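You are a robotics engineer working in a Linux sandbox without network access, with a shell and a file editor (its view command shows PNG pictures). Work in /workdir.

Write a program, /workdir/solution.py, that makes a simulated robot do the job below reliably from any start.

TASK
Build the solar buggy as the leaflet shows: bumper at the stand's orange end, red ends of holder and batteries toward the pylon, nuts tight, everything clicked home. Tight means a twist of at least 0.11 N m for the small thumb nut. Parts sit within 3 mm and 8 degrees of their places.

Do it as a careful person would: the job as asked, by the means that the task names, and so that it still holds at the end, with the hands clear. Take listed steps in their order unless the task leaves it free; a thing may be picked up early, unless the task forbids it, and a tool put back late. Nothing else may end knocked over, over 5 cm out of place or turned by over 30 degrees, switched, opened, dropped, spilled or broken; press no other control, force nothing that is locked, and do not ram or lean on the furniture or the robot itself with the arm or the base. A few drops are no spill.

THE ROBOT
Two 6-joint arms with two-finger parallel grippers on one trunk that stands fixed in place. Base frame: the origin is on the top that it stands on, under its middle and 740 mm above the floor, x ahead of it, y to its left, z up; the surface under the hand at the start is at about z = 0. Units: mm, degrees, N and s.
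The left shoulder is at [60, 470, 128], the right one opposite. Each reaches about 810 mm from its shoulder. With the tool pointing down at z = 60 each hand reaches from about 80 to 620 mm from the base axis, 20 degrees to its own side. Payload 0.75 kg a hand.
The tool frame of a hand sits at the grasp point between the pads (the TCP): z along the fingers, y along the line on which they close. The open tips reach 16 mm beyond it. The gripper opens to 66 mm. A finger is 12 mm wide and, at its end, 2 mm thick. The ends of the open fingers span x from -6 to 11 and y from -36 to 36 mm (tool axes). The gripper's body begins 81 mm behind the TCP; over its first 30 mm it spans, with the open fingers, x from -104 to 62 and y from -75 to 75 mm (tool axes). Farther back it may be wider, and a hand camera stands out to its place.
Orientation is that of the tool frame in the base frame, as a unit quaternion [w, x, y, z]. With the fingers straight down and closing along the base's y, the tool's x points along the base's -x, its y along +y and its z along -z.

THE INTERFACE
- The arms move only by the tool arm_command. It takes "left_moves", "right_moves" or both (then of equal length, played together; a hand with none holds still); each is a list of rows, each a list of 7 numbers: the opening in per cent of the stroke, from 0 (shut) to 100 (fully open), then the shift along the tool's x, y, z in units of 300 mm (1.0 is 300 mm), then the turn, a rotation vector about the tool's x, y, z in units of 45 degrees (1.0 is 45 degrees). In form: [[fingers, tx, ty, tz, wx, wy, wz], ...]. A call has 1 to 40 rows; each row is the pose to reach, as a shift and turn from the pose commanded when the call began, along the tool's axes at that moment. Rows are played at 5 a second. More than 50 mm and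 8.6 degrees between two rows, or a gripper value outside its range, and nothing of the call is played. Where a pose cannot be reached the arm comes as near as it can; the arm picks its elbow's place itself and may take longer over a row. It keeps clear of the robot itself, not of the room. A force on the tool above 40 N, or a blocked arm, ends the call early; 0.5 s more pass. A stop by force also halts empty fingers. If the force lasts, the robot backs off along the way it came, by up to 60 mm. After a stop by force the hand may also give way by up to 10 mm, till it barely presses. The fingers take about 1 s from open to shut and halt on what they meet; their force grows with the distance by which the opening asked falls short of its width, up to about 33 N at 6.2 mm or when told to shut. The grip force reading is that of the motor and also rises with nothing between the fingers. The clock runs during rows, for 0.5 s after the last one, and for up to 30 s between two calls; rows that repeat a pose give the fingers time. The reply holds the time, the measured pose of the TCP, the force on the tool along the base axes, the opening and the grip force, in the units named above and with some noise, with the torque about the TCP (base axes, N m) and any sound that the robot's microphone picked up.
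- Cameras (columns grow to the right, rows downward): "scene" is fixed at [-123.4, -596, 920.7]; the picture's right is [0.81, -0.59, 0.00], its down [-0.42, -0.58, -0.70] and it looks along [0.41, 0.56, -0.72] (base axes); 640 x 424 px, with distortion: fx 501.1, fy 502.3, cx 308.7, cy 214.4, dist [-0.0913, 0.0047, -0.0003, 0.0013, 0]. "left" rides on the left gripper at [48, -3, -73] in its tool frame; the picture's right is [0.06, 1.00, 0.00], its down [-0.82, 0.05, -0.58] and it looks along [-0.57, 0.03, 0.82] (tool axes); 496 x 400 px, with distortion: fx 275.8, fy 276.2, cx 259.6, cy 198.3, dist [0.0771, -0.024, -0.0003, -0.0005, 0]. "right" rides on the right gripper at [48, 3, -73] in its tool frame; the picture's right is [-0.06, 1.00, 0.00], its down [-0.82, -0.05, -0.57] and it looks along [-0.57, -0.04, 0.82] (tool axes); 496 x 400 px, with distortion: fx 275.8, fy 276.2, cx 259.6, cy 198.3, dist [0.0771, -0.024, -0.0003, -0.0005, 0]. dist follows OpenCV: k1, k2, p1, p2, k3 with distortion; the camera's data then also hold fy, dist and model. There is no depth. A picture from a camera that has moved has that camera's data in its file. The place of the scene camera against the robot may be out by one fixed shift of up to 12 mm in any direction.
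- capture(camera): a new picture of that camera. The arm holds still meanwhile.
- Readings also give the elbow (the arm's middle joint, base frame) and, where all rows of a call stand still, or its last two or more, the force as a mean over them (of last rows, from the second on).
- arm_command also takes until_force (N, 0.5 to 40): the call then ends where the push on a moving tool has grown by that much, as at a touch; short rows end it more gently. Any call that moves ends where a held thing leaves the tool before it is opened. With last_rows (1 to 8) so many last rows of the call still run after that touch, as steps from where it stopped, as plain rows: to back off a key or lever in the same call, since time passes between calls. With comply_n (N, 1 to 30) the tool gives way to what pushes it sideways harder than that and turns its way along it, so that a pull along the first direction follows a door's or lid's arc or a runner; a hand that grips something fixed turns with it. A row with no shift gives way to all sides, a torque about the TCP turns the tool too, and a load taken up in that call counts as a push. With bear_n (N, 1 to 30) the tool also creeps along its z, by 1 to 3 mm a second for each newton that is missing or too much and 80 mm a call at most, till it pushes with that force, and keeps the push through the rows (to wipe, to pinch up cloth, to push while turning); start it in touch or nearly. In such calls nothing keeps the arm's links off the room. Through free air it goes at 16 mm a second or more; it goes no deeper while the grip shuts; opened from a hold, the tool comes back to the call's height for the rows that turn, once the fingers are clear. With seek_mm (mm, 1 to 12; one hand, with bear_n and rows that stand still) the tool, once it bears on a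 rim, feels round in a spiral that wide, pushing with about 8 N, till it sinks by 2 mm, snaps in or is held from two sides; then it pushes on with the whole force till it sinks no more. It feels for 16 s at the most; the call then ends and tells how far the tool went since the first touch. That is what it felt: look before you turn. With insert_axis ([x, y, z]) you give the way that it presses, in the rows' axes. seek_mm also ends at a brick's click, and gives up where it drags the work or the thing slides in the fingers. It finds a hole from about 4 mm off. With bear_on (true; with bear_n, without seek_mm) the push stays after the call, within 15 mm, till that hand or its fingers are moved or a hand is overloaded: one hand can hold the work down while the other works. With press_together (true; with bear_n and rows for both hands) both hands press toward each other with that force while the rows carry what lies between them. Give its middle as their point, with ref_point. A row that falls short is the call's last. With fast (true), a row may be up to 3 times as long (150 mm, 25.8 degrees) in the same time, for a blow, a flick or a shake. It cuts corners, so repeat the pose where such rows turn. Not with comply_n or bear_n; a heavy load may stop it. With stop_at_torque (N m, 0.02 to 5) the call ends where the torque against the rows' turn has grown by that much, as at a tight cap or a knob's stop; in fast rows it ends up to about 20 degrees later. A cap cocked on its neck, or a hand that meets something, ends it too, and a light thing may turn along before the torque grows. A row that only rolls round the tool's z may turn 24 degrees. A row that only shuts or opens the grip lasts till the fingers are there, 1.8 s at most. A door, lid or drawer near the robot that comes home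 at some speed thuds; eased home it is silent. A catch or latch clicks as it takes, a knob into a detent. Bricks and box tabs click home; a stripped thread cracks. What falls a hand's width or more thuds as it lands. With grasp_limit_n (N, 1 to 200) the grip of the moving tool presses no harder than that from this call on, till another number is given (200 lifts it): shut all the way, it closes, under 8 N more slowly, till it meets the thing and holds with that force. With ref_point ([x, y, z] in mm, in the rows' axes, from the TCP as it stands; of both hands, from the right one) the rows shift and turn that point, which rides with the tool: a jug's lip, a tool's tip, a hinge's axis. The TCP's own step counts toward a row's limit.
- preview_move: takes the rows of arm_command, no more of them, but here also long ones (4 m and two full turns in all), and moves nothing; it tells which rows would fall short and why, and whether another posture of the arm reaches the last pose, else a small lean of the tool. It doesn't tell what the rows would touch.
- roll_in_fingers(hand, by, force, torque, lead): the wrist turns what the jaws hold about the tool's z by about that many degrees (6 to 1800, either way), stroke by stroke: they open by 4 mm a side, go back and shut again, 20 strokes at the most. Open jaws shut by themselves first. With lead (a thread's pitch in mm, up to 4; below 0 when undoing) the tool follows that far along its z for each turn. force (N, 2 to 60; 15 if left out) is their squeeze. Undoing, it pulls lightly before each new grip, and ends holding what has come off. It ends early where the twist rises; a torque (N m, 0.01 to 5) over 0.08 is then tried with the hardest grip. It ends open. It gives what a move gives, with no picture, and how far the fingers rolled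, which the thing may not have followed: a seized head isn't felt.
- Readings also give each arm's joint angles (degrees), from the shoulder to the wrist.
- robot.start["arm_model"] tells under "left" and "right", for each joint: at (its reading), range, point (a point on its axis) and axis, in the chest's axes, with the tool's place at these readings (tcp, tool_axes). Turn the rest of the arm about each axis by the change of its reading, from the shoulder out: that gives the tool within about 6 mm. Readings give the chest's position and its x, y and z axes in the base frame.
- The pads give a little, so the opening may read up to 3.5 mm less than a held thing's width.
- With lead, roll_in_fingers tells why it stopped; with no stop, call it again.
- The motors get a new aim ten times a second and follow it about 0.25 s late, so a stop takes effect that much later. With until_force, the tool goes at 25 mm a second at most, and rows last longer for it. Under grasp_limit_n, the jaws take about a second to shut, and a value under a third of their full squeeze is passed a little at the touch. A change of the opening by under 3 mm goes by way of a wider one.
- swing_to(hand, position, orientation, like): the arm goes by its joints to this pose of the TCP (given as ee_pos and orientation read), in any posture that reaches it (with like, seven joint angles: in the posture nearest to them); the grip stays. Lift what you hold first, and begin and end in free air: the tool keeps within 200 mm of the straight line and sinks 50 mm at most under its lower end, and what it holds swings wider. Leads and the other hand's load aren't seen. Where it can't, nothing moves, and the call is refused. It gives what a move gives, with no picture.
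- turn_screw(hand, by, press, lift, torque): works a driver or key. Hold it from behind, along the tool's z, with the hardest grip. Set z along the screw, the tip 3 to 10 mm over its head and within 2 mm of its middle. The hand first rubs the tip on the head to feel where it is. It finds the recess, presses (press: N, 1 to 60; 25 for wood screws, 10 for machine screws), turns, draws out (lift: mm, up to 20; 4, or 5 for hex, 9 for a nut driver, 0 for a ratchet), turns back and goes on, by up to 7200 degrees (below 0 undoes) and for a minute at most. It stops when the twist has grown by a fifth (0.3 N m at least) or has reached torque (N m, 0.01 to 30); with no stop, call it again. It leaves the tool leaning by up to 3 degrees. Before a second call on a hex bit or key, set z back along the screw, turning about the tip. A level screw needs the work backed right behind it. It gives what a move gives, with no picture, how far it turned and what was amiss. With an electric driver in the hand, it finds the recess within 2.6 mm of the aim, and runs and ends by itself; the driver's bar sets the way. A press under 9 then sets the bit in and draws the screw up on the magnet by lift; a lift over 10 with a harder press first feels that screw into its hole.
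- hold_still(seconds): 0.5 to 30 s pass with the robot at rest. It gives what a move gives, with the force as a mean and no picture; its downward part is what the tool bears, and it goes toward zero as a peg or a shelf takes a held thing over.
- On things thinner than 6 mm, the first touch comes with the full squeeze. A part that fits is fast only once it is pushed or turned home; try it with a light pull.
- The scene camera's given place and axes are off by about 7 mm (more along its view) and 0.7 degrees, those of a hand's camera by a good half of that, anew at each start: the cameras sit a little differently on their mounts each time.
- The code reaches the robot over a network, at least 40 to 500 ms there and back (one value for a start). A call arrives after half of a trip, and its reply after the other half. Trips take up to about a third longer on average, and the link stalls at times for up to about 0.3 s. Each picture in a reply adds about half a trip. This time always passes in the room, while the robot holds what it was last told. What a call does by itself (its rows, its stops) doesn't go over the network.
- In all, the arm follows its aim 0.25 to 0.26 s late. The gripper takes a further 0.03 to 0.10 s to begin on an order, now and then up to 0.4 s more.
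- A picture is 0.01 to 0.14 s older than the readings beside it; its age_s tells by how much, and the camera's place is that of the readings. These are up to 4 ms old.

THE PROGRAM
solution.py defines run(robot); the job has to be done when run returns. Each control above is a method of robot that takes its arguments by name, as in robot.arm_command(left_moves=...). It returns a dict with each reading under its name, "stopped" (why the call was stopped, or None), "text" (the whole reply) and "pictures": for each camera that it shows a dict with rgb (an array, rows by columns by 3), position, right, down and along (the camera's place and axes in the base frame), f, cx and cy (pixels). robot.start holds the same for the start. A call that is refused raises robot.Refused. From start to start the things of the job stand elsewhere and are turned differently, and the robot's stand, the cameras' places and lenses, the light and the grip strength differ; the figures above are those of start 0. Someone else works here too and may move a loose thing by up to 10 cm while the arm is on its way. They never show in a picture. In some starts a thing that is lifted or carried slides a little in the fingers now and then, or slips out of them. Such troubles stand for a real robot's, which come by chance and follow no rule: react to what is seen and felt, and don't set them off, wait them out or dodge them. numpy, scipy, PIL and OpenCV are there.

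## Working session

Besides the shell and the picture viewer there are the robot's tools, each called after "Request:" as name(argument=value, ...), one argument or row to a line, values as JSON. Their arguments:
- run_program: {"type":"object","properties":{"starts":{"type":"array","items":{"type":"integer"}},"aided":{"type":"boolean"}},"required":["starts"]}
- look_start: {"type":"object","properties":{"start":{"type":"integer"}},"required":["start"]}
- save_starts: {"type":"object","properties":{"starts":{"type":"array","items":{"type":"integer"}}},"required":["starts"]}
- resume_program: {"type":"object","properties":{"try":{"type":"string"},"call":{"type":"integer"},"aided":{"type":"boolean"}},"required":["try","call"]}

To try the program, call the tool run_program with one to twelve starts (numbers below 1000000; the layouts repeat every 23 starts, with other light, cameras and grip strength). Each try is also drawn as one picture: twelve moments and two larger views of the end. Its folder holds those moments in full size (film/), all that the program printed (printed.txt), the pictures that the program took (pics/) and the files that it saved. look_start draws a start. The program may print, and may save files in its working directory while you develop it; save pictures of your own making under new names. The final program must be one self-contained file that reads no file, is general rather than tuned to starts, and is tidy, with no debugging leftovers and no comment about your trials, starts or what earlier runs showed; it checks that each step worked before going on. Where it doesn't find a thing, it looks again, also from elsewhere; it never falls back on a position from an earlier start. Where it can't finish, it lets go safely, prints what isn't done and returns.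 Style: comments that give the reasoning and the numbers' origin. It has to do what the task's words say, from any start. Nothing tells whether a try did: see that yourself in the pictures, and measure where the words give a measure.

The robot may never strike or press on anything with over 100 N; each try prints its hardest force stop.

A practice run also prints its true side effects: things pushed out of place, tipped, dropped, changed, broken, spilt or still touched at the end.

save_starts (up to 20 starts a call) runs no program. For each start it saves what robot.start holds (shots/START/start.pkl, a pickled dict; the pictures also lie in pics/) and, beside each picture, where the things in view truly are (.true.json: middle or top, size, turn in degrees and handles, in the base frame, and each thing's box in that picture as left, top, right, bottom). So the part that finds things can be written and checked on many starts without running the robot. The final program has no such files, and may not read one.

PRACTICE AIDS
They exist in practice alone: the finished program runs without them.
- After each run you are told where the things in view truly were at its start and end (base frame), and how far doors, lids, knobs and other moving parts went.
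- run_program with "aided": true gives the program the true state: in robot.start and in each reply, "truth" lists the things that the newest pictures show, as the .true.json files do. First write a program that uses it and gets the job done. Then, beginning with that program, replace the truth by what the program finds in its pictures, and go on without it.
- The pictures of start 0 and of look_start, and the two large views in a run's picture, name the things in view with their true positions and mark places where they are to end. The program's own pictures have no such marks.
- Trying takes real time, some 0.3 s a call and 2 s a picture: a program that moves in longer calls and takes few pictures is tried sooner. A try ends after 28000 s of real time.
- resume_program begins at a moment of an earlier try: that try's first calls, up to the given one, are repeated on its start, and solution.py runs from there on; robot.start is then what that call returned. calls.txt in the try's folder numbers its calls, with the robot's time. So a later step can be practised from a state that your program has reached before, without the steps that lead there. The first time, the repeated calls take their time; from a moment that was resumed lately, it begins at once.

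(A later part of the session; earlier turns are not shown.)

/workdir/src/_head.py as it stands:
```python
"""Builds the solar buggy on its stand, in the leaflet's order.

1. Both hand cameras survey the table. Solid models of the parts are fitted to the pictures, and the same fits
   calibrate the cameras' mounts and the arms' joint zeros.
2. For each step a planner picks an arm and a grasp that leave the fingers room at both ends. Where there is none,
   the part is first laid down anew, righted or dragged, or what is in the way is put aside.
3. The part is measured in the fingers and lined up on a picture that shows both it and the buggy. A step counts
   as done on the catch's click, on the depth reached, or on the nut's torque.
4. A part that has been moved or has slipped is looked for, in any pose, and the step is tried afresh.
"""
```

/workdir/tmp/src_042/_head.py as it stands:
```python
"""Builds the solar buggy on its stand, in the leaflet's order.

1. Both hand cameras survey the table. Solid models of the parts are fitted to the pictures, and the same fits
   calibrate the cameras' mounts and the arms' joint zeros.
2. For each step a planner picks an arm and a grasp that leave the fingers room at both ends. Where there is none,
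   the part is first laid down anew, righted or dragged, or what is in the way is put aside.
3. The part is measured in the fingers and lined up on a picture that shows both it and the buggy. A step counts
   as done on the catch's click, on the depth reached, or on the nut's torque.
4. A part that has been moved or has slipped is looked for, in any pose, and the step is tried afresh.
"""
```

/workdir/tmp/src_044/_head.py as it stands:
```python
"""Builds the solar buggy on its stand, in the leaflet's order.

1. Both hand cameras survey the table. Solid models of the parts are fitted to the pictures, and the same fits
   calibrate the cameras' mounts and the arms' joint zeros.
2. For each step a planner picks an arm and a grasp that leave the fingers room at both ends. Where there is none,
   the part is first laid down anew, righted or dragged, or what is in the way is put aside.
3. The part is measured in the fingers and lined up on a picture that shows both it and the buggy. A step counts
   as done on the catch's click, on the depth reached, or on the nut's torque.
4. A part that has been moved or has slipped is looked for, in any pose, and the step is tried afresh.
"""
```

```bash
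cd /workdir && cat runs/044_start165/printed.txt | tail -40; ls tmp/*.py | head -80; cat exp/panel.py; sed -n 262,292p src/i_build.py
```

```text
the battery isn't where it was; trying again
a catch has let go; pressing the parts home again
The buggy is built.
tmp/b1.py
tmp/b2.py
tmp/c1.py
tmp/c2.py
tmp/cam.py
tmp/carve.py
tmp/clk.py
tmp/core.py
tmp/data.py
tmp/dev_sol.py
tmp/dry.py
tmp/e1.py
tmp/e141.py
tmp/e142.py
tmp/e143.py
tmp/e144.py
tmp/e2.py
tmp/e3.py
tmp/e4.py
tmp/e5.py
tmp/e6.py
tmp/ed.py
tmp/ed1.py
tmp/ev.py
tmp/fake.py
tmp/final_try.py
tmp/fing.py
tmp/fing2.py
tmp/inh.py
tmp/k1.py
tmp/k2.py
tmp/kin.py
tmp/l1.py
tmp/l2.py
tmp/m2.py
tmp/m3.py
tmp/map.py
tmp/mont.py
tmp/p1.py
tmp/p2.py
tmp/p3.py
tmp/p4.py
tmp/p5.py
tmp/p6.py
tmp/p7.py
tmp/p8.py
tmp/plot.py
tmp/prp.py
tmp/pyl.py
tmp/pyl2.py
tmp/q1.py
tmp/q2.py
tmp/r142.py
tmp/r142b.py
tmp/r142c.py
tmp/s1.py
tmp/s2.py
tmp/s3.py
tmp/s4.py
tmp/s5.py
tmp/s6.py
tmp/s7.py
tmp/sh2.py
tmp/shapes.py
tmp/show.py
tmp/sk.py
tmp/solution_042.py
tmp/solution_044.py
tmp/v1.py
tmp/v2.py
tmp/v3.py
tmp/v4.py
tmp/v5.py
tmp/w1.py
tmp/w2.py
tmp/w3.py
tmp/w4.py
tmp/w5.py
tmp/w6.py
tmp/x1.py
def run(robot):
    STEPS[:]=[STEPS[k] for k in (0,10,11,12)]+STEPS[1:10]+STEPS[13:]
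    b=begin(robot)
    def tz(): return [(t['name'][:9],t['centre'],t['yaw']) for t in SPY.truth if t['name'] in('roof panel','buggy chassis')]
    try:
        for s in STEPS[:3]: b.perform(s)
        step=STEPS[3];base=list(b.built)
        of=Builder.finish
        def fin(self,*a):
            self.look(self.busy);note('BEFORE',tz());of(self,*a);self.look(self.busy);note('AFTER',tz(),len(self.built))
        Builder.finish=fin
        for k in range(7):
            note('=====',k);b.perform(step);note('END',tz())
            seat=b.built[-1][1];b.assemble(base);th=Thing(PANEL,b.frame()@seat,None);b.loose.append(th);b.tried=[]
            if k<6:
                th,mv=b.plan(step);b.pick(th,mv.start);b.seat(step,mv.end)
                if len(b.built)==4:
                    note('DIRECT',tz());seat=b.built[-1][1];b.assemble(base);b.loose.append(Thing(PANEL,b.frame()@seat,None))
                    th,mv=b.plan(step);b.pick(th,mv.start);b.seat(step,mv.end)
                    if len(b.built)==4: note('DIRECT',tz());b.assemble(base);b.loose.append(Thing(PANEL,b.frame()@seat,None))
    except Exception: note(traceback.format_exc())
            shot = self.look(arm, load.grasp.width)
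            if load.has_slid(shot.view):
                return note("slid near the seat", shot=shot, held=load.pose)  # dev
                return None
            if step.kind is not CHASSIS:
                frame = self.frame_in(shot, load.thing(shot), before=frame)
            target = frame @ seat @ inverse(load.pose)
            off = arm.tool()[:3, 3] - target[:3, 3]
            note("off", off, twist_between(target, arm.tool())[3:] / DEG, shot=shot, held=load.pose)  # dev
            if np.linalg.norm(np.cross(off, out)) < 0.7 and np.linalg.norm(twist_between(target, arm.tool())[3:]) < 2 * DEG:
                break
        return target

    def insert(self, step, target, out):
        """Pushes the held part toward its seat, and gives how far from it the hand has stopped (0 at a click)."""
        arm = self.load.arm

        def short():
            return 0.0 if arm.clicked else (arm.tool()[:3, 3] - target[:3, 3]) @ out

        def astray():
            return 0.0 if arm.clicked else np.linalg.norm(np.cross(arm.tool()[:3, 3] - target[:3, 3], out))
        arm.line(pose(max(step.lead_in - 6, -1.0) * out) @ target, 2, touching=True)
        note("in", arm.tool()[:3, 3] - target[:3, 3], arm.force, arm.gap, arm.clicked)  # dev
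        if not step.has_entered(short()) and astray() > 1.8:  # it has skidded on the rim
            arm.settle(pose((short() + 3) * out) @ target, -out)
        # Often it only sticks. Without a click to end it, feeling round with a part that is in would wrench at the buggy.
        if not step.has_entered(short()) and not step.clicks:
            arm.relax()
            arm.bear(6, -out)
            note("borne", arm.tool()[:3, 3] - target[:3, 3], arm.force, arm.gap, arm.clicked)  # dev
```

```bash
cd /workdir && for s in 102 108 121 95; do echo == $s; grep -n -i "panel\|seated\|tips\|moved\|borne\|sought\|rub" runs/045_start$s/printed.txt | cut -c1-200 | tail -42; done
```

```text
== 102
== 108
== 121
== 95
```

```bash
cd /workdir && ls runs/045_start102 runs/045_start102/* | head -30; wc runs/045_start*/printed.txt; grep -n "def note" -A25 src/*.py | head -60
```

```text
runs/045_start102/calls.txt
runs/045_start102/film.png
runs/045_start102/log.txt
runs/045_start102/printed.txt
runs/045_start102/raw.txt
runs/045_start102/recs.pkl
runs/045_start102/solution.py
runs/045_start102/state_0.pkl

runs/045_start102:
calls.txt
film
film.png
log.txt
pics
printed.txt
raw.txt
recs.pkl
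solution.py
state_0.pkl

runs/045_start102/film:
00_0s.png
01_44s.png
02_113s.png
03_165s.png
04_235s.png
05_327s.png
06_514s.png
07_705s.png
  1  34 174 runs/045_start102/printed.txt
  0   0   0 runs/045_start108/printed.txt
  0   0   0 runs/045_start121/printed.txt
  0   0   0 runs/045_start95/printed.txt
  1  34 174 total
```

```bash
cd /workdir && for s in 102 108 121 95; do echo == $s; grep -i "seated\|tips\|BEFORE\|AFTER\|END\|DIRECT\|pressed\|moved" runs/045_start$s/log.txt | cut -c1-150 | tail -n +8 | head -48; done
```

```text
== 102
152 seated 0.87 43 [-0.22  0.19 -0.1 ]
181 moved [-0.65  0.05  1.52] [1.2 0.3 3.2] False
192 tips [-0.68 -0.67  0.54] [ 0.1  1.9 14.7] False
196 seated 0.81 44 [-0.45 -0.59  0.97]
220 moved [-0.1  1.   3.5] [ 1.5  2.9 -0.1] False
224 BEFORE [('buggy cha', [285.0, 41.0, 48.0], -90.0), ('roof pane', [285.0, 42.0, 62.0], -90.0)]
232 tips [-0.48 -2.29  1.32] [-1.9  5.3 11.8] False
236 seated 0.80 373 [ 0.35 -0.25  1.2 ]
237 AFTER [('buggy cha', [285.0, 40.0, 48.0], -90.0), ('roof pane', [285.0, 41.0, 62.0], -90.0)] 4
237 END [('buggy cha', [285.0, 40.0, 48.0], -90.0), ('roof pane', [285.0, 41.0, 62.0], -90.0)]
268 moved [-0.51 -0.68  2.48] [ 1.  -1.5 10.5] False
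272 BEFORE [('buggy cha', [284.0, 40.0, 48.0], -90.0), ('roof pane', [284.0, 41.0, 64.0], -90.0)]
281 tips [-0.98  0.    2.12] [-0.8  3.  10.9] False
285 AFTER [('buggy cha', [284.0, 40.0, 48.0], -90.0), ('roof pane', [284.0, 41.0, 63.0], -90.0)] 3
286 BEFORE [('buggy cha', [284.0, 40.0, 48.0], -90.0), ('roof pane', [284.0, 41.0, 63.0], -90.0)]
297 tips [ 0.77 -0.03  1.14] [-3.8  6.2  6.4] False
301 seated 0.63 271 [-0.11 -0.47 -0.6 ]
302 AFTER [('buggy cha', [285.0, 40.0, 48.0], -90.0), ('roof pane', [285.0, 41.0, 62.0], -90.0)] 4
302 END [('buggy cha', [285.0, 40.0, 48.0], -90.0), ('roof pane', [285.0, 41.0, 62.0], -90.0)]
332 moved [-0.38 -0.89  2.03] [ 1.  -1.7 11. ] False
336 BEFORE [('buggy cha', [284.0, 40.0, 48.0], -90.0), ('roof pane', [284.0, 41.0, 64.0], -90.0)]
344 tips [-0.29 -0.81  3.24] [-0.7  6.1 10.6] False
348 AFTER [('buggy cha', [285.0, 40.0, 48.0], -90.0), ('roof pane', [284.0, 41.0, 64.0], -90.0)] 3
349 BEFORE [('buggy cha', [285.0, 40.0, 48.0], -90.0), ('roof pane', [284.0, 41.0, 64.0], -90.0)]
360 tips [-0.74 -0.74  2.09] [-1.4  5.4  9.2] False
364 AFTER [('buggy cha', [285.0, 40.0, 48.0], -90.0), ('roof pane', [284.0, 41.0, 62.0], -90.0)] 3
387 moved [ 0.87 -0.97  2.27] [ 1.3  0.4 14.9] False
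391 BEFORE [('buggy cha', [285.0, 40.0, 48.0], -90.0), ('roof pane', [285.0, 41.0, 64.0], -90.0)]
401 tips [-0.69  0.45  1.83] [-1.9  6.6 10.6] False
405 AFTER [('buggy cha', [285.0, 40.0, 48.0], -90.0), ('roof pane', [285.0, 41.0, 62.0], -90.0)] 3
406 BEFORE [('buggy cha', [285.0, 40.0, 48.0], -90.0), ('roof pane', [285.0, 41.0, 62.0], -90.0)]
414 tips [-0.11 -0.87  0.28] [-0.5  5.3 14.9] False
418 seated 0.76 413 [ 0.46 -0.65  0.11]
419 AFTER [('buggy cha', [285.0, 40.0, 48.0], -90.0), ('roof pane', [286.0, 41.0, 62.0], -90.0)] 4
419 END [('buggy cha', [285.0, 40.0, 48.0], -90.0), ('roof pane', [286.0, 41.0, 62.0], -90.0)]
441 moved [-0.33 -0.66  2.11] [ 1.2 -0.7 14.5] False
445 BEFORE [('buggy cha', [285.0, 40.0, 48.0], -90.0), ('roof pane', [284.0, 41.0, 64.0], -90.0)]
456 tips [ 0.24 -0.18  1.34] [-1.3  5.   8.1] False
460 seated 0.79 372 [-0.02 -0.28  0.08]
461 AFTER [('buggy cha', [285.0, 40.0, 48.0], -90.0), ('roof pane', [284.0, 41.0, 62.0], -90.0)] 4
461 END [('buggy cha', [285.0, 40.0, 48.0], -90.0), ('roof pane', [284.0, 41.0, 62.0], -90.0)]
484 moved [ 0.57 -0.86  2.49] [ 2.5 -0.8 14.8] False
488 BEFORE [('buggy cha', [285.0, 40.0, 48.0], -90.0), ('roof pane', [285.0, 41.0, 64.0], -90.0)]
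495 tips [ 1.24 -1.18  3.15] [-3.1  6.3  7.3] False
499 AFTER [('buggy cha', [285.0, 40.0, 48.0], -90.0), ('roof pane', [286.0, 41.0, 64.0], -90.0)] 3
500 BEFORE [('buggy cha', [285.0, 40.0, 48.0], -90.0), ('roof pane', [286.0, 41.0, 64.0], -90.0)]
509 tips [-1.48 -0.32  1.39] [-0.3  0.3 11.5] False
513 seated 0.63 378 [-0.09 -0.6  -0.23]
== 108
175 moved [-0.34  0.2   2.7 ] [0.9 0.  8.1] False
179 BEFORE [('buggy cha', [285.0, -59.0, 48.0], -90.0), ('roof pane', [284.0, -57.0, 62.0], 90.0)]
187 tips [-0.33 -0.04  0.78] [-4.2 -5.2  9.8] False
191 seated 0.69 372 [0.06 0.32 0.96]
192 AFTER [('buggy cha', [285.0, -59.0, 48.0], -90.0), ('roof pane', [285.0, -57.0, 62.0], 90.0)] 4
192 END [('buggy cha', [285.0, -59.0, 48.0], -90.0), ('roof pane', [285.0, -57.0, 62.0], 90.0)]
214 moved [0.28 0.53 2.58] [ 1.8 -0.1 13.5] False
218 BEFORE [('buggy cha', [285.0, -59.0, 48.0], -90.0), ('roof pane', [285.0, -57.0, 64.0], 90.0)]
227 tips [0.93 0.57 2.69] [-2.4 -3.7 12. ] False
231 AFTER [('buggy cha', [285.0, -59.0, 48.0], -90.0), ('roof pane', [286.0, -57.0, 64.0], 90.0)] 3
232 BEFORE [('buggy cha', [285.0, -59.0, 48.0], -90.0), ('roof pane', [286.0, -57.0, 64.0], 90.0)]
241 tips [0.72 0.25 0.7 ] [-3.9 -6.8  7.7] False
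245 seated 0.76 375 [-0.47  0.68  0.49]
246 AFTER [('buggy cha', [286.0, -59.0, 48.0], -90.0), ('roof pane', [286.0, -57.0, 62.0], 90.0)] 4
246 END [('buggy cha', [286.0, -59.0, 48.0], -90.0), ('roof pane', [286.0, -57.0, 62.0], 90.0)]
270 moved [0.12 0.47 2.17] [ 0.8 -1.8  8.2] False
274 BEFORE [('buggy cha', [285.0, -59.0, 48.0], -90.0), ('roof pane', [284.0, -57.0, 62.0], 90.0)]
285 tips [-0.78  1.32 -0.28] [-3.3 -5.   8.7] False
289 seated 0.64 420 [0.07 0.43 0.29]
290 AFTER [('buggy cha', [285.0, -59.0, 48.0], -90.0), ('roof pane', [285.0, -57.0, 62.0], 90.0)] 4
290 END [('buggy cha', [285.0, -59.0, 48.0], -90.0), ('roof pane', [285.0, -57.0, 62.0], 90.0)]
310 moved [0.07 0.59 2.09] [ 2.5  0.7 15.4] False
314 BEFORE [('buggy cha', [285.0, -59.0, 48.0], -90.0), ('roof pane', [285.0, -57.0, 64.0], 90.0)]
322 tips [1.35 1.29 2.71] [-4.3 -6.9  9.4] False
326 AFTER [('buggy cha', [285.0, -59.0, 48.0], -90.0), ('roof pane', [286.0, -57.0, 64.0], 90.0)] 3
327 BEFORE [('buggy cha', [285.0, -59.0, 48.0], -90.0), ('roof pane', [286.0, -57.0, 64.0], 90.0)]
335 tips [0.09 0.2  3.11] [-1.2 -0.2 12.9] False
339 AFTER [('buggy cha', [286.0, -59.0, 48.0], -90.0), ('roof pane', [286.0, -57.0, 62.0], 90.0)] 3
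359 moved [0.29 0.66 1.56] [ 1.7 -1.1  9.5] False
363 BEFORE [('buggy cha', [285.0, -59.0, 48.0], -90.0), ('roof pane', [286.0, -57.0, 64.0], 90.0)]
371 tips [0.6  0.97 1.98] [-1.9 -3.1 11.9] False
375 AFTER [('buggy cha', [286.0, -59.0, 48.0], -90.0), ('roof pane', [286.0, -57.0, 64.0], 90.0)] 3
376 BEFORE [('buggy cha', [286.0, -59.0, 48.0], -90.0), ('roof pane', [286.0, -57.0, 64.0], 90.0)]
383 tips [-0.89 -1.15 -0.21] [-2.4 -4.6  6.6] False
387 seated 0.72 412 [ 0.28 -0.29  0.11]
388 AFTER [('buggy cha', [286.0, -59.0, 48.0], -90.0), ('roof pane', [286.0, -58.0, 62.0], 90.0)] 4
388 END [('buggy cha', [286.0, -59.0, 48.0], -90.0), ('roof pane', [286.0, -58.0, 62.0], 90.0)]
409 moved [-0.32  1.02  2.91] [ 1.4 -1.2  6.5] False
413 BEFORE [('buggy cha', [285.0, -59.0, 48.0], -90.0), ('roof pane', [284.0, -57.0, 62.0], 90.0)]
422 tips [0.71 1.13 1.05] [-2.  -4.8 11.3] False
426 seated 0.70 369 [0.29 0.34 0.93]
427 AFTER [('buggy cha', [285.0, -59.0, 48.0], -90.0), ('roof pane', [285.0, -57.0, 62.0], 90.0)] 4
427 END [('buggy cha', [285.0, -59.0, 48.0], -90.0), ('roof pane', [285.0, -57.0, 62.0], 90.0)]
450 moved [-0.96  0.46  2.1 ] [ 2.7  2.2 14.3] False
454 BEFORE [('buggy cha', [285.0, -59.0, 48.0], -90.0), ('roof pane', [284.0, -57.0, 64.0], 90.0)]
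464 tips [ 0.07 -0.22  1.1 ] [-2.2 -5.1  7.7] False
468 seated 0.70 373 [0.25 0.23 1.02]
469 AFTER [('buggy cha', [285.0, -59.0, 48.0], -90.0), ('roof pane', [285.0, -57.0, 62.0], 90.0)] 4
== 121
164 moved [0.55 0.46 2.39] [ 0.3 -2.7 15. ] False
168 BEFORE [('buggy cha', [285.0, -110.0, 48.0], -90.0), ('roof pane', [285.0, -107.0, 64.0], -90.0)]
176 tips [0.1  0.91 2.18] [-4.1 -5.  14.5] False
180 AFTER [('buggy cha', [285.0, -110.0, 48.0], -90.0), ('roof pane', [286.0, -107.0, 64.0], -90.0)] 3
181 BEFORE [('buggy cha', [285.0, -110.0, 48.0], -90.0), ('roof pane', [286.0, -107.0, 64.0], -90.0)]
188 tips [0.94 1.12 1.9 ] [-2.5 -1.9 15.7] False
192 AFTER [('buggy cha', [285.0, -109.0, 48.0], -90.0), ('roof pane', [286.0, -107.0, 64.0], -90.0)] 3
216 moved [0.24 0.71 2.43] [ 0.3 -1.3 16. ] False
220 BEFORE [('buggy cha', [285.0, -110.0, 48.0], -90.0), ('roof pane', [285.0, -107.0, 64.0], -90.0)]
231 tips [0.26 0.23 2.61] [ 1.5  0.2 16.5] False
235 AFTER [('buggy cha', [285.0, -110.0, 48.0], -90.0), ('roof pane', [286.0, -107.0, 64.0], -90.0)] 3
236 BEFORE [('buggy cha', [285.0, -110.0, 48.0], -90.0), ('roof pane', [286.0, -107.0, 64.0], -90.0)]
246 tips [0.07 0.26 2.45] [-1.4 -2.7 16. ] False
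250 AFTER [('buggy cha', [285.0, -110.0, 48.0], -90.0), ('roof pane', [286.0, -107.0, 64.0], -90.0)] 3
275 moved [-0.59  0.81  2.91] [ 0.3 -1.7 17.6] False
279 BEFORE [('buggy cha', [285.0, -110.0, 48.0], -90.0), ('roof pane', [285.0, -107.0, 64.0], -90.0)]
288 tips [-0.09  0.78  1.89] [-2.  -2.5 15.2] False
292 AFTER [('buggy cha', [285.0, -109.0, 48.0], -90.0), ('roof pane', [286.0, -107.0, 64.0], -90.0)] 3
293 BEFORE [('buggy cha', [285.0, -109.0, 48.0], -90.0), ('roof pane', [286.0, -107.0, 64.0], -90.0)]
300 tips [-0.16  0.73  2.1 ] [-1.4 -2.7 15.8] False
304 AFTER [('buggy cha', [285.0, -109.0, 48.0], -90.0), ('roof pane', [286.0, -107.0, 64.0], -90.0)] 3
332 moved [-0.17  0.67  0.52] [0.4 0.7 4.2] False
336 seated 0.81 249 [-0.43  0.18 -0.38]
336 END [('buggy cha', [285.0, -110.0, 48.0], -90.0), ('roof pane', [285.0, -108.0, 62.0], -90.0)]
358 moved [-0.19  1.39  2.29] [ 1.4  2.  14.9] False
362 BEFORE [('buggy cha', [285.0, -110.0, 48.0], -90.0), ('roof pane', [284.0, -107.0, 64.0], -90.0)]
372 tips [-0.14  1.02  2.14] [-2.7 -6.1 11.3] False
376 AFTER [('buggy cha', [285.0, -110.0, 48.0], -90.0), ('roof pane', [285.0, -107.0, 64.0], -90.0)] 3
377 BEFORE [('buggy cha', [285.0, -110.0, 48.0], -90.0), ('roof pane', [285.0, -107.0, 64.0], -90.0)]
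385 tips [0.93 0.48 1.85] [-3.6 -7.8 12.7] False
389 AFTER [('buggy cha', [285.0, -110.0, 48.0], -90.0), ('roof pane', [286.0, -107.0, 64.0], -90.0)] 3
411 moved [0.71 0.77 0.88] [ 0.4 -0.3  6. ] False
415 seated 0.74 305 [-0.06  1.29 -0.68]
415 END [('buggy cha', [285.0, -110.0, 48.0], -90.0), ('roof pane', [285.0, -107.0, 62.0], -91.0)]
435 moved [-0.32 -1.31  1.98] [1.3 0.7 4.9] False
439 BEFORE [('buggy cha', [285.0, -110.0, 48.0], -90.0), ('roof pane', [284.0, -109.0, 63.0], -90.0)]
450 tips [0.32 1.26 0.  ] [-0.3 -0.5  9.4] False
454 seated 0.65 298 [0.02 0.48 0.12]
455 AFTER [('buggy cha', [285.0, -110.0, 48.0], -90.0), ('roof pane', [284.0, -108.0, 62.0], -90.0)] 4
455 END [('buggy cha', [285.0, -110.0, 48.0], -90.0), ('roof pane', [284.0, -108.0, 62.0], -90.0)]
482 moved [-0.43  0.66  2.47] [0.8 1.1 8.6] False
486 BEFORE [('buggy cha', [285.0, -110.0, 48.0], -90.0), ('roof pane', [284.0, -107.0, 64.0], -89.0)]
496 tips [0.73 0.39 1.77] [-2.2 -4.3  9.6] False
500 AFTER [('buggy cha', [285.0, -110.0, 48.0], -90.0), ('roof pane', [285.0, -107.0, 64.0], -90.0)] 3
501 BEFORE [('buggy cha', [285.0, -110.0, 48.0], -90.0), ('roof pane', [285.0, -107.0, 64.0], -90.0)]
508 tips [0.64 1.12 1.91] [-1.8 -2.9 13.1] False
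512 AFTER [('buggy cha', [285.0, -110.0, 48.0], -90.0), ('roof pane', [285.0, -107.0, 64.0], -90.0)] 3
533 moved [ 0.48 -0.18  1.17] [0.  1.1 1.9] False
== 95
153 seated 0.75 308 [ 0.22  0.55 -0.79]
153 END [('buggy cha', [335.0, -59.0, 48.0], -90.0), ('roof pane', [335.0, -57.0, 62.0], 90.0)]
178 moved [0.5  1.09 1.97] [2.1 0.4 8.7] False
182 BEFORE [('buggy cha', [335.0, -59.0, 48.0], -90.0), ('roof pane', [335.0, -57.0, 64.0], 89.0)]
193 tips [0.91 0.73 2.  ] [ 1.1  3.  15.9] False
197 AFTER [('buggy cha', [335.0, -59.0, 48.0], -90.0), ('roof pane', [336.0, -57.0, 64.0], 89.0)] 3
198 BEFORE [('buggy cha', [335.0, -59.0, 48.0], -90.0), ('roof pane', [336.0, -57.0, 64.0], 89.0)]
205 tips [0.17 0.24 0.09] [ 0.3  0.3 13.8] False
209 seated 0.70 304 [0.1  0.54 0.07]
210 AFTER [('buggy cha', [336.0, -59.0, 48.0], -90.0), ('roof pane', [336.0, -57.0, 62.0], 90.0)] 4
210 END [('buggy cha', [336.0, -59.0, 48.0], -90.0), ('roof pane', [336.0, -57.0, 62.0], 90.0)]
230 moved [0.04 0.9  1.73] [ 0.7 -0.2 10.6] False
234 BEFORE [('buggy cha', [335.0, -59.0, 48.0], -90.0), ('roof pane', [335.0, -57.0, 64.0], 90.0)]
240 tips [ 0.84 -0.24 -0.02] [ 2.3  4.7 15.7] False
244 seated 0.65 308 [0.65 0.29 0.21]
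245 AFTER [('buggy cha', [336.0, -59.0, 48.0], -90.0), ('roof pane', [336.0, -57.0, 62.0], 90.0)] 4
245 END [('buggy cha', [336.0, -59.0, 48.0], -90.0), ('roof pane', [336.0, -57.0, 62.0], 90.0)]
266 moved [-0.39  0.39 -0.26] [1.4 0.8 2.1] False
270 seated 0.75 308 [-0.29  0.26 -0.45]
270 DIRECT [('buggy cha', [335.0, -59.0, 48.0], -90.0), ('roof pane', [335.0, -57.0, 62.0], 90.0)]
290 moved [0.56 0.13 0.35] [0.5 1.1 6.7] False
294 seated 0.67 310 [ 0.3  -0.28  0.65]
294 DIRECT [('buggy cha', [335.0, -59.0, 48.0], -90.0), ('roof pane', [335.0, -57.0, 62.0], 90.0)]
295 BEFORE [('buggy cha', [335.0, -59.0, 48.0], -90.0), ('roof pane', [335.0, -57.0, 62.0], 90.0)]
305 tips [0.77 0.28 0.07] [-2.5 -0.1 13.3] False
309 seated 0.66 315 [0.77 0.34 0.19]
310 AFTER [('buggy cha', [335.0, -59.0, 48.0], -90.0), ('roof pane', [336.0, -57.0, 62.0], 90.0)] 4
310 END [('buggy cha', [335.0, -59.0, 48.0], -90.0), ('roof pane', [336.0, -57.0, 62.0], 90.0)]
335 moved [0.19 0.74 1.71] [ 1.7  0.5 12.1] False
339 BEFORE [('buggy cha', [335.0, -59.0, 48.0], -90.0), ('roof pane', [336.0, -57.0, 64.0], 90.0)]
348 tips [1.07 0.89 1.78] [ 0.4  1.9 17.9] False
352 AFTER [('buggy cha', [336.0, -59.0, 48.0], -90.0), ('roof pane', [336.0, -57.0, 64.0], 90.0)] 3
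353 BEFORE [('buggy cha', [336.0, -59.0, 48.0], -90.0), ('roof pane', [336.0, -57.0, 64.0], 90.0)]
360 tips [0.08 0.03 1.93] [-1.4 -0.2 13. ] False
364 AFTER [('buggy cha', [336.0, -59.0, 48.0], -90.0), ('roof pane', [336.0, -57.0, 62.0], 90.0)] 3
385 moved [-0.77  0.7   1.44] [ 1.1 -0.1 11. ] False
389 BEFORE [('buggy cha', [336.0, -59.0, 48.0], -90.0), ('roof pane', [335.0, -57.0, 64.0], 90.0)]
396 tips [0.41 0.79 1.81] [-2.6 -2.5 14.3] False
400 AFTER [('buggy cha', [336.0, -59.0, 48.0], -90.0), ('roof pane', [335.0, -57.0, 64.0], 90.0)] 3
401 BEFORE [('buggy cha', [336.0, -59.0, 48.0], -90.0), ('roof pane', [335.0, -57.0, 64.0], 90.0)]
412 tips [0.69 0.38 2.05] [ 2.5  4.  16.8] False
416 AFTER [('buggy cha', [336.0, -59.0, 48.0], -90.0), ('roof pane', [336.0, -57.0, 64.0], 90.0)] 3
436 moved [0.17 0.   1.85] [ 0.5 -1.6 12.2] False
440 BEFORE [('buggy cha', [335.0, -59.0, 48.0], -90.0), ('roof pane', [336.0, -57.0, 64.0], 90.0)]
448 tips [1.1  0.65 2.72] [ 0.3  1.4 17.2] False
452 AFTER [('buggy cha', [336.0, -59.0, 48.0], -90.0), ('roof pane', [336.0, -57.0, 64.0], 90.0)] 3
453 BEFORE [('buggy cha', [336.0, -59.0, 48.0], -90.0), ('roof pane', [336.0, -57.0, 64.0], 90.0)]
460 tips [-0.58  0.98  2.19] [-0.9  0.  15. ] False
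```

```bash
cd /workdir; wc -l runs/044_start165/calls.txt; grep -n -i "click\|pop\|thud\|stop\|bear\|seek" runs/044_start165/calls.txt | cut -c1-220 | head -90; cat build.py | head -50
```

```text
1173 runs/044_start165/calls.txt
"""build.py                       -> final solution (dev lines stripped)
build.py exp/x.py [last] [run state]  -> dev solution, optionally resuming from runs/<run>/state_<state>.pkl"""
import glob,sys,re,pickle,zlib,base64
src=''.join(open(f).read() for f in sorted(glob.glob('src/[a-y]_*.py')))
if len(sys.argv)==1:
    src=open('src/_head.py').read()+src+open('src/z_run.py').read()
    src=''.join(l for l in src.splitlines(True) if not l.rstrip().endswith('# dev'))
else:
    state=None
    if len(sys.argv)>3:
        state={}
        for run in sys.argv[3].split(','):
            d=sorted(glob.glob(f'runs/{run}'))[0];raw=open(d+f'/state_{sys.argv[4]}.pkl','rb').read()
            state[int(d.split('start')[-1])]=base64.b64encode(zlib.compress(raw));print(d,'resume call',pickle.loads(raw)['n'])
    src+=f'\nSTATE={state!r}\nLAST={int(sys.argv[2]) if len(sys.argv)>2 else 99}\n'+open('exp/dev.py').read()+open(sys.argv[1]).read()
open('solution.py','w').write(src);compile(src,'s','exec')
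```

View /workdir/runs/044_start165/film.png

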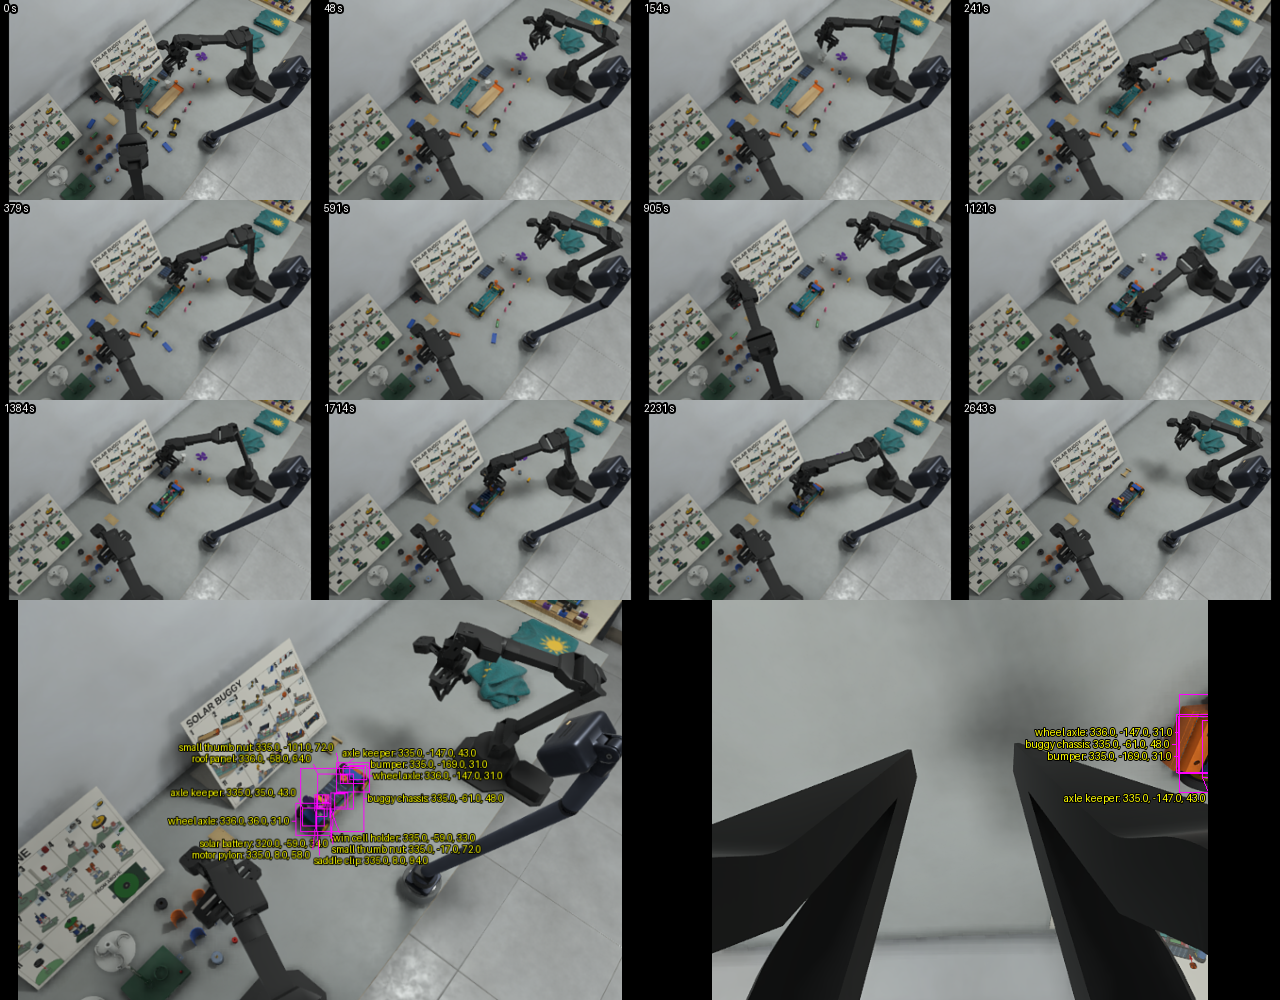

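```bash
cd /workdir && awk '{t=$0; print}' runs/044_start165/calls.txt | sed -n '1,3p'; awk 'NR>560 && NR<760' runs/044_start165/calls.txt | cut -c1-130 | head -200
```

```text
1 1.1 s hold_still
2 4.0 s arm_command
3 5.1 s hold_still
561 1266.2 s arm_command
562 1267.2 s arm_command
563 1268.8 s arm_command
564 1271.5 s arm_command
565 1271.7 s capture
566 1275.0 s arm_command
567 1275.2 s capture
568 1277.6 s arm_command
569 1277.7 s capture
570 1280.7 s arm_command
571 1283.5 s arm_command
572 1286.4 s arm_command
573 1288.6 s arm_command
574 1290.3 s arm_command
575 1292.3 s arm_command
576 1292.5 s capture
577 1295.5 s arm_command
578 1295.7 s capture
579 1298.8 s arm_command
580 1301.6 s arm_command
581 1304.5 s arm_command
582 1307.3 s arm_command
583 1307.5 s capture
584 1310.5 s arm_command
585 1310.7 s capture
586 1313.6 s arm_command
587 1318.4 s arm_command
588 1319.5 s arm_command
589 1320.9 s arm_command
590 1323.6 s arm_command
591 1323.7 s capture
592 1325.7 s arm_command
593 1330.0 s arm_command
594 1331.6 s arm_command
595 1331.7 s capture
596 1334.1 s arm_command
597 1334.2 s capture
598 1337.2 s arm_command
599 1340.0 s arm_command
600 1342.5 s arm_command
601 1344.1 s arm_command
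602 1346.2 s arm_command
603 1346.3 s capture
604 1351.8 s arm_command
605 1353.5 s arm_command
606 1353.6 s capture
607 1356.7 s arm_command
608 1359.6 s arm_command
609 1362.4 s arm_command
610 1362.6 s capture
611 1365.4 s arm_command
612 1370.1 s arm_command
613 1371.2 s arm_command
614 1372.6 s arm_command
615 1375.3 s arm_command
616 1375.4 s capture
617 1378.6 s arm_command
618 1378.8 s capture
619 1381.0 s arm_command
620 1381.1 s capture
621 1384.0 s arm_command
622 1386.9 s arm_command
623 1389.2 s arm_command
624 1390.8 s arm_command
625 1392.9 s arm_command
626 1393.0 s capture
627 1399.9 s arm_command
628 1401.5 s arm_command
629 1403.4 s arm_command
630 1403.5 s capture
631 1405.7 s arm_command
632 1408.5 s arm_command
633 1411.4 s arm_command
634 1411.5 s capture
635 1414.4 s arm_command
636 1416.7 s arm_command
637 1417.7 s arm_command
638 1419.2 s arm_command
639 1421.8 s arm_command
640 1427.8 s arm_command
641 1427.9 s capture
642 1431.0 s arm_command
643 1433.8 s arm_command
644 1436.7 s arm_command
645 1439.6 s arm_command
646 1442.0 s arm_command
647 1444.3 s arm_command
648 1445.3 s arm_command
649 1447.8 s arm_command
650 1449.4 s arm_command
651 1455.8 s arm_command
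652 1456.0 s capture
653 1459.0 s arm_command
654 1461.9 s arm_command
655 1464.8 s arm_command
656 1467.4 s arm_command
657 1469.7 s arm_command
658 1470.7 s arm_command
659 1473.2 s arm_command
660 1475.0 s arm_command
661 1481.9 s arm_command
662 1482.1 s capture
663 1484.5 s arm_command
664 1484.6 s capture
665 1487.6 s arm_command
666 1489.8 s arm_command
667 1491.3 s arm_command
668 1493.9 s arm_command
669 1494.0 s capture
670 1496.3 s arm_command
671 1498.0 s arm_command
672 1499.9 s arm_command
673 1500.0 s capture
674 1502.1 s arm_command
675 1505.0 s arm_command
676 1507.8 s arm_command
677 1510.7 s arm_command
678 1513.5 s arm_command
679 1516.4 s arm_command
680 1516.5 s capture
681 1519.6 s arm_command
682 1522.5 s arm_command
683 1525.3 s arm_command
684 1525.5 s capture
685 1528.4 s arm_command
686 1529.5 s arm_command
687 1532.5 s arm_command
688 1545.6 s arm_command
689 1547.5 s arm_command
690 1548.5 s arm_command
691 1550.0 s arm_command
692 1552.7 s arm_command
693 1560.7 s arm_command
694 1562.3 s arm_command
695 1562.5 s capture
696 1565.6 s arm_command
697 1568.5 s arm_command
698 1571.3 s arm_command
699 1573.8 s arm_command
700 1576.1 s arm_command
701 1577.1 s arm_command
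702 1579.6 s arm_command
703 1581.2 s arm_command
704 1581.3 s capture
705 1583.5 s arm_command
706 1591.4 s arm_command
707 1592.4 s arm_command
708 1594.3 s arm_command
709 1594.4 s capture
710 1596.8 s arm_command
711 1596.9 s capture
712 1599.9 s arm_command
713 1602.8 s arm_command
714 1605.6 s arm_command
715 1608.1 s arm_command
716 1609.7 s arm_command
717 1611.8 s arm_command
718 1611.9 s capture
719 1616.0 s arm_command
720 1616.2 s capture
721 1619.3 s arm_command
722 1622.2 s arm_command
723 1625.0 s arm_command
724 1627.8 s arm_command
725 1630.7 s arm_command
726 1630.8 s capture
727 1633.7 s arm_command
728 1635.6 s arm_command
729 1636.6 s arm_command
730 1638.1 s arm_command
731 1639.7 s arm_command
732 1640.8 s arm_command
733 1643.8 s arm_command
734 1644.0 s capture
735 1647.0 s arm_command
736 1648.1 s arm_command
737 1650.3 s arm_command
738 1655.6 s arm_command
739 1657.0 s arm_command
740 1658.7 s arm_command
741 1659.8 s arm_command
742 1663.0 s arm_command
743 1663.1 s capture
744 1666.2 s arm_command
745 1669.1 s arm_command
746 1671.9 s arm_command
747 1674.8 s arm_command
748 1675.8 s arm_command
749 1677.9 s arm_command
750 1682.6 s arm_command
751 1684.0 s arm_command
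752 1685.7 s arm_command
753 1686.7 s arm_command
754 1690.0 s arm_command
755 1690.1 s capture
756 1693.2 s arm_command
757 1696.1 s arm_command
758 1699.0 s arm_command
759 1701.8 s arm_command
```

```bash
cd /workdir && sed -n '/^class Step/,/^class Planner/p' src/g_plan.py | head -110; cat src/z_run.py
```

```text
class Step:
    """lead_in: how far out of its seat a part is clear of what it goes onto. It goes in along its own -z."""

    def __init__(self, kind, seat, lead_in, clicks=True):
        self.kind, self.seat, self.lead_in, self.clicks = kind, seat, lead_in, clicks
        self.depth = THREAD if kind is NUT else 0.0
        # N: the catches take 6 to 14. On the propeller's level shaft, about 20 lever the pylon out of its pocket.
        self.forces = (11, 14, 17) if kind is PROPELLER else (14, 21) if clicks else (7,)

    def has_entered(self, short):
        """The soft arm gives 2.5 mm before a rim."""
        return short < self.lead_in - 2.5


THREAD = 4.5  # a nut drops onto its post until it is this far from home
PANEL_SEAT = DECK + 36
CRADLE = DECK + 60.3
STEPS = [
    Step(CHASSIS, np.eye(4), 6, False),
    *(Step(AXLE, shift(x, 0, 10.8 - WHEEL), 12.5, False) for x in (FRONT_AXLE, REAR_AXLE)),
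    *(Step(KEEPER, shift(x, 0, BLOCK_TOP), 5.5) for x in (FRONT_AXLE, REAR_AXLE)),
    Step(BUMPER, shift(BUMPER_PEGS, 0, DECK), 9.3),
    Step(SWITCH, shift(SWITCH_POCKET, 0, DECK), 5.4),
    Step(HOLDER, shift(BAY, 0, DECK), 7.8),
    *(Step(BATTERY, shift(BAY, y, DECK + 2.2), 15.5) for y in (15.2, -15.2)),
    *(Step(SPACER, shift(BAY + x, 0, DECK), POST_TOP - DECK, False) for x in (POST, -POST)),
    Step(PANEL, shift(BAY, 0, PANEL_SEAT), POST_TOP - PANEL_SEAT, False),
    *(Step(NUT, shift(BAY + x, 0, PANEL_SEAT + 3.5), POST_TOP - PANEL_SEAT - 3.5, False) for x in (POST, -POST)),
    Step(PYLON, shift(PYLON_POCKET, 0, DECK), 7.8),
    Step(MOTOR, shift(PYLON_POCKET, 0, CRADLE), 6.7, False),
    Step(CLIP, shift(PYLON_POCKET, 0, CRADLE), 7),
    Step(PROPELLER, shift(PYLON_POCKET - 17.5, 0, CRADLE + 7.5) @ spin("y", -90), 6.5),
]


class Pinch:
    """Two faces to hold a part by: their middle, the heading of the line between them, and their distance."""

    def __init__(self, middle, yaw, width, cost=0.0, frame=np.eye(4), reaches=(9, 6, 4, 2), leans=range(-180, 180, 10)):
        self.frame = frame @ pose(middle) @ spin("z", yaw - 90)
        self.width, self.cost, self.reaches, self.leans = width, cost, reaches, leans


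def all_round(middle, width, cost=0.0, **options):
    return [Pinch(middle, yaw, width, cost, **options) for yaw in range(0, 180, 15)]


PINCHES = {
    CHASSIS: [Pinch((BAY + x, 0, 5), 90, 58, abs(x) / 20, reaches=(4, 3, 2)) for x in (0, -20, 20)]
    + [Pinch((BAY, y, 7.5), 90, 2.6, 6, reaches=(3.5,)) for y in (27.7, -27.7)],
    AXLE: [Pinch((0, 0, WHEEL), 0, 12, 0, AXLE.rolled(a), reaches=(5, 4, 3)) for a in range(0, 180, 15)],
    KEEPER: [Pinch((0, 0, 5), yaw, width, cost, reaches=(4, 3, 2, 1)) for yaw, width, cost in ((0, 24, 0), (90, 56, 3))],
    BUMPER: [Pinch((x, 0, 9), 90, 56, abs(x) / 4) for x in (0, 2, -2)] + [Pinch((0, 0, 8), 0, 14)],
    SWITCH: [Pinch((0, 0, 11), yaw, width, reaches=(4, 2.5, 1)) for yaw, width in ((90, 22), (0, 12))],
    HOLDER: [Pinch((x, 0, 5.5), 90, 15, reaches=(3, 2)) for x in (17.5, -17.5)]
    + [Pinch((x, 0, 4.5), 90, 50, 3, reaches=(3, 2)) for x in (18, -18)]
    + [Pinch((0, y, 9), 0, 59, 3, reaches=(6, 4)) for y in (15, -15)],
    BATTERY: [Pinch((0, 0, 7), 90, 14, 0, BATTERY.rolled(a), reaches=(5, 4, 3)) for a in range(0, 180, 15)]
    + [Pinch((0, 0, 7), 0, 50, 3, reaches=(5, 4))],
    SPACER: all_round((0, 0, 27), 14),
    PANEL: [Pinch((x, 0, 1.7), 90, 56, abs(x) / 10, reaches=(5, 3, 0.7)) for x in (0, -15, 15)],
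    NUT: all_round((0, 0, 8), 20.6, reaches=(4, 3)),
    PYLON: [Pinch((0, 0, 62), yaw, width, reaches=(16, 12, 9, 6)) for yaw, width in ((90, 28), (0, 31.6))]
    + [Pinch((0, 0, z), yaw, width, 3, reaches=(6, 4)) for z in (20, 35) for yaw, width in ((90, 15.4), (0, 13.2))],
    # The cradle's walls end 2.3 mm below the motor's middle. A tip that reached lower could jam between a wall and the motor.
    MOTOR: [Pinch((0, 0, 7.5), 90, 19.8, reaches=(1.7 / math.cos(lean * DEG) - 5 * math.tan(abs(lean) * DEG),), leans=(lean,))
            for lean in range(-40, 41, 10)] + [Pinch((0, 0, 7.5), 90, 19.8, reaches=(5, 4, 3), leans=range(60, 301, 10))],
    CLIP: [Pinch((0, 0, 13), 90, 27), Pinch((0, 0, 14), 0, 11.8, 2)],
    # Only 1.5 mm of the hub rise above the blades, and a leaning fingertip would lose half of that.
    PROPELLER: [Pinch((0, 0, 10), HUB_ABOVE + yaw, 21, reaches=(1.6,), leans=(0,)) for yaw in (0, 90)]
    + [Pinch((0, 0, 1.5), HUB_BELOW + yaw, 21, reaches=(1.5,), leans=range(130, 231, 10)) for yaw in (0, 90)]
    + [Pinch((0, 0, 0), 90, 1, 3, spin("z", yaw) @ BLADE @ spin("x", 90), reaches=(7,)) for yaw in range(0, 360, 90)],
}


def fingertips(top, width=0, yaws=range(0, 180, 15), frame=np.eye(4)):
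    """Ways to set the fingertips on a part's top. When they lean, a corner of their 10 mm comes first."""
    return [Pinch((0, 0, top), yaw, width, 0, frame, (-0.4 - 5 * math.tan(lean * DEG),), {lean, -lean})
            for yaw in yaws for lean in (0, 20, 30, 40)]


def presses(kind):
    """Where a part is pressed home or dragged, in each of its rests. The tips straddle the switch's rocker and the spacer's post."""
    found = {SWITCH: fingertips(14.9, 16, [90]), SPACER: fingertips(36, 9), NUT: fingertips(13.1)}.get(kind, [])
    for rest in kind.rests[bool(found):]:
        frame = inverse(rest.pose)
        depth = kind.solid.cast(apply(frame, 100 * UP), -frame[None, :3, 2])[0][0]
        found += fingertips(100 - depth, frame=frame) if rest.stable and np.isfinite(depth) else []
    return found


# ------------------------------------------------------------------ planning

PAD_X = 3.6  # the middle of a fingertip along the tool's x
STOPOVER_COST = 8.0  # a second pick is about as risky as leaning the hand by 40 degrees
HOVER = 55.0  # from this far back the camera sees a part whole and the fingers are clear of it
ROBOT = Thing(Kind("robot", rod("z", (0, 0), (0, 45), 62, "grey") + rod("z", (0, 0), (45, 800), 30, "grey") + mirrored(
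    rod("z", (60, 470), (0, 30), 125, "black") + rod("z", (60, 470), (30, 200), 70, "black"), "y"), "black", 360), np.eye(4))
# The wall stands 210 mm behind the leaflets' front edges (measured in the pictures).
WALL = Kind("wall", box((208, 400), 900, (0, 900), "grey"), "grey", 360)

# Rail, camera, the bracket opposite it (two boxes) and wrist, as ranges of the tool's x, y and z.
HAND_BLOCKS = (((-37, 37), (-76, 76), (-106, -80)), ((37, 63), (-14, 14), (-96, -68)), ((-116, -85), (-27, 27), (-125, -95)),
               ((-85, -30), (-27, 27), (-137, -106)), ((-30, 30), (-30, 30), (-240, -106)))


def surface_points(x, y, z, step):
    grid = np.stack(np.meshgrid(*(np.linspace(a, b, 2 + int((b - a) / step)) for a, b in (x, y, z)), indexing="ij"), -1)
    inner = np.zeros(grid.shape[:3], bool)
    inner[1:-1, 1:-1, 1:-1] = True


def run(robot):
    builder = Builder(robot)
    try:
        builder.survey()
        for step in STEPS:
            builder.perform(step)
        print("The buggy is built.")
    except (Lost, Trouble) as reason:
        print("Stopped, as %s. Not built in: %s." % (reason, ", ".join(step.kind.name for step in STEPS[len(builder.built):])))
    finally:
        builder.withdraw()
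```

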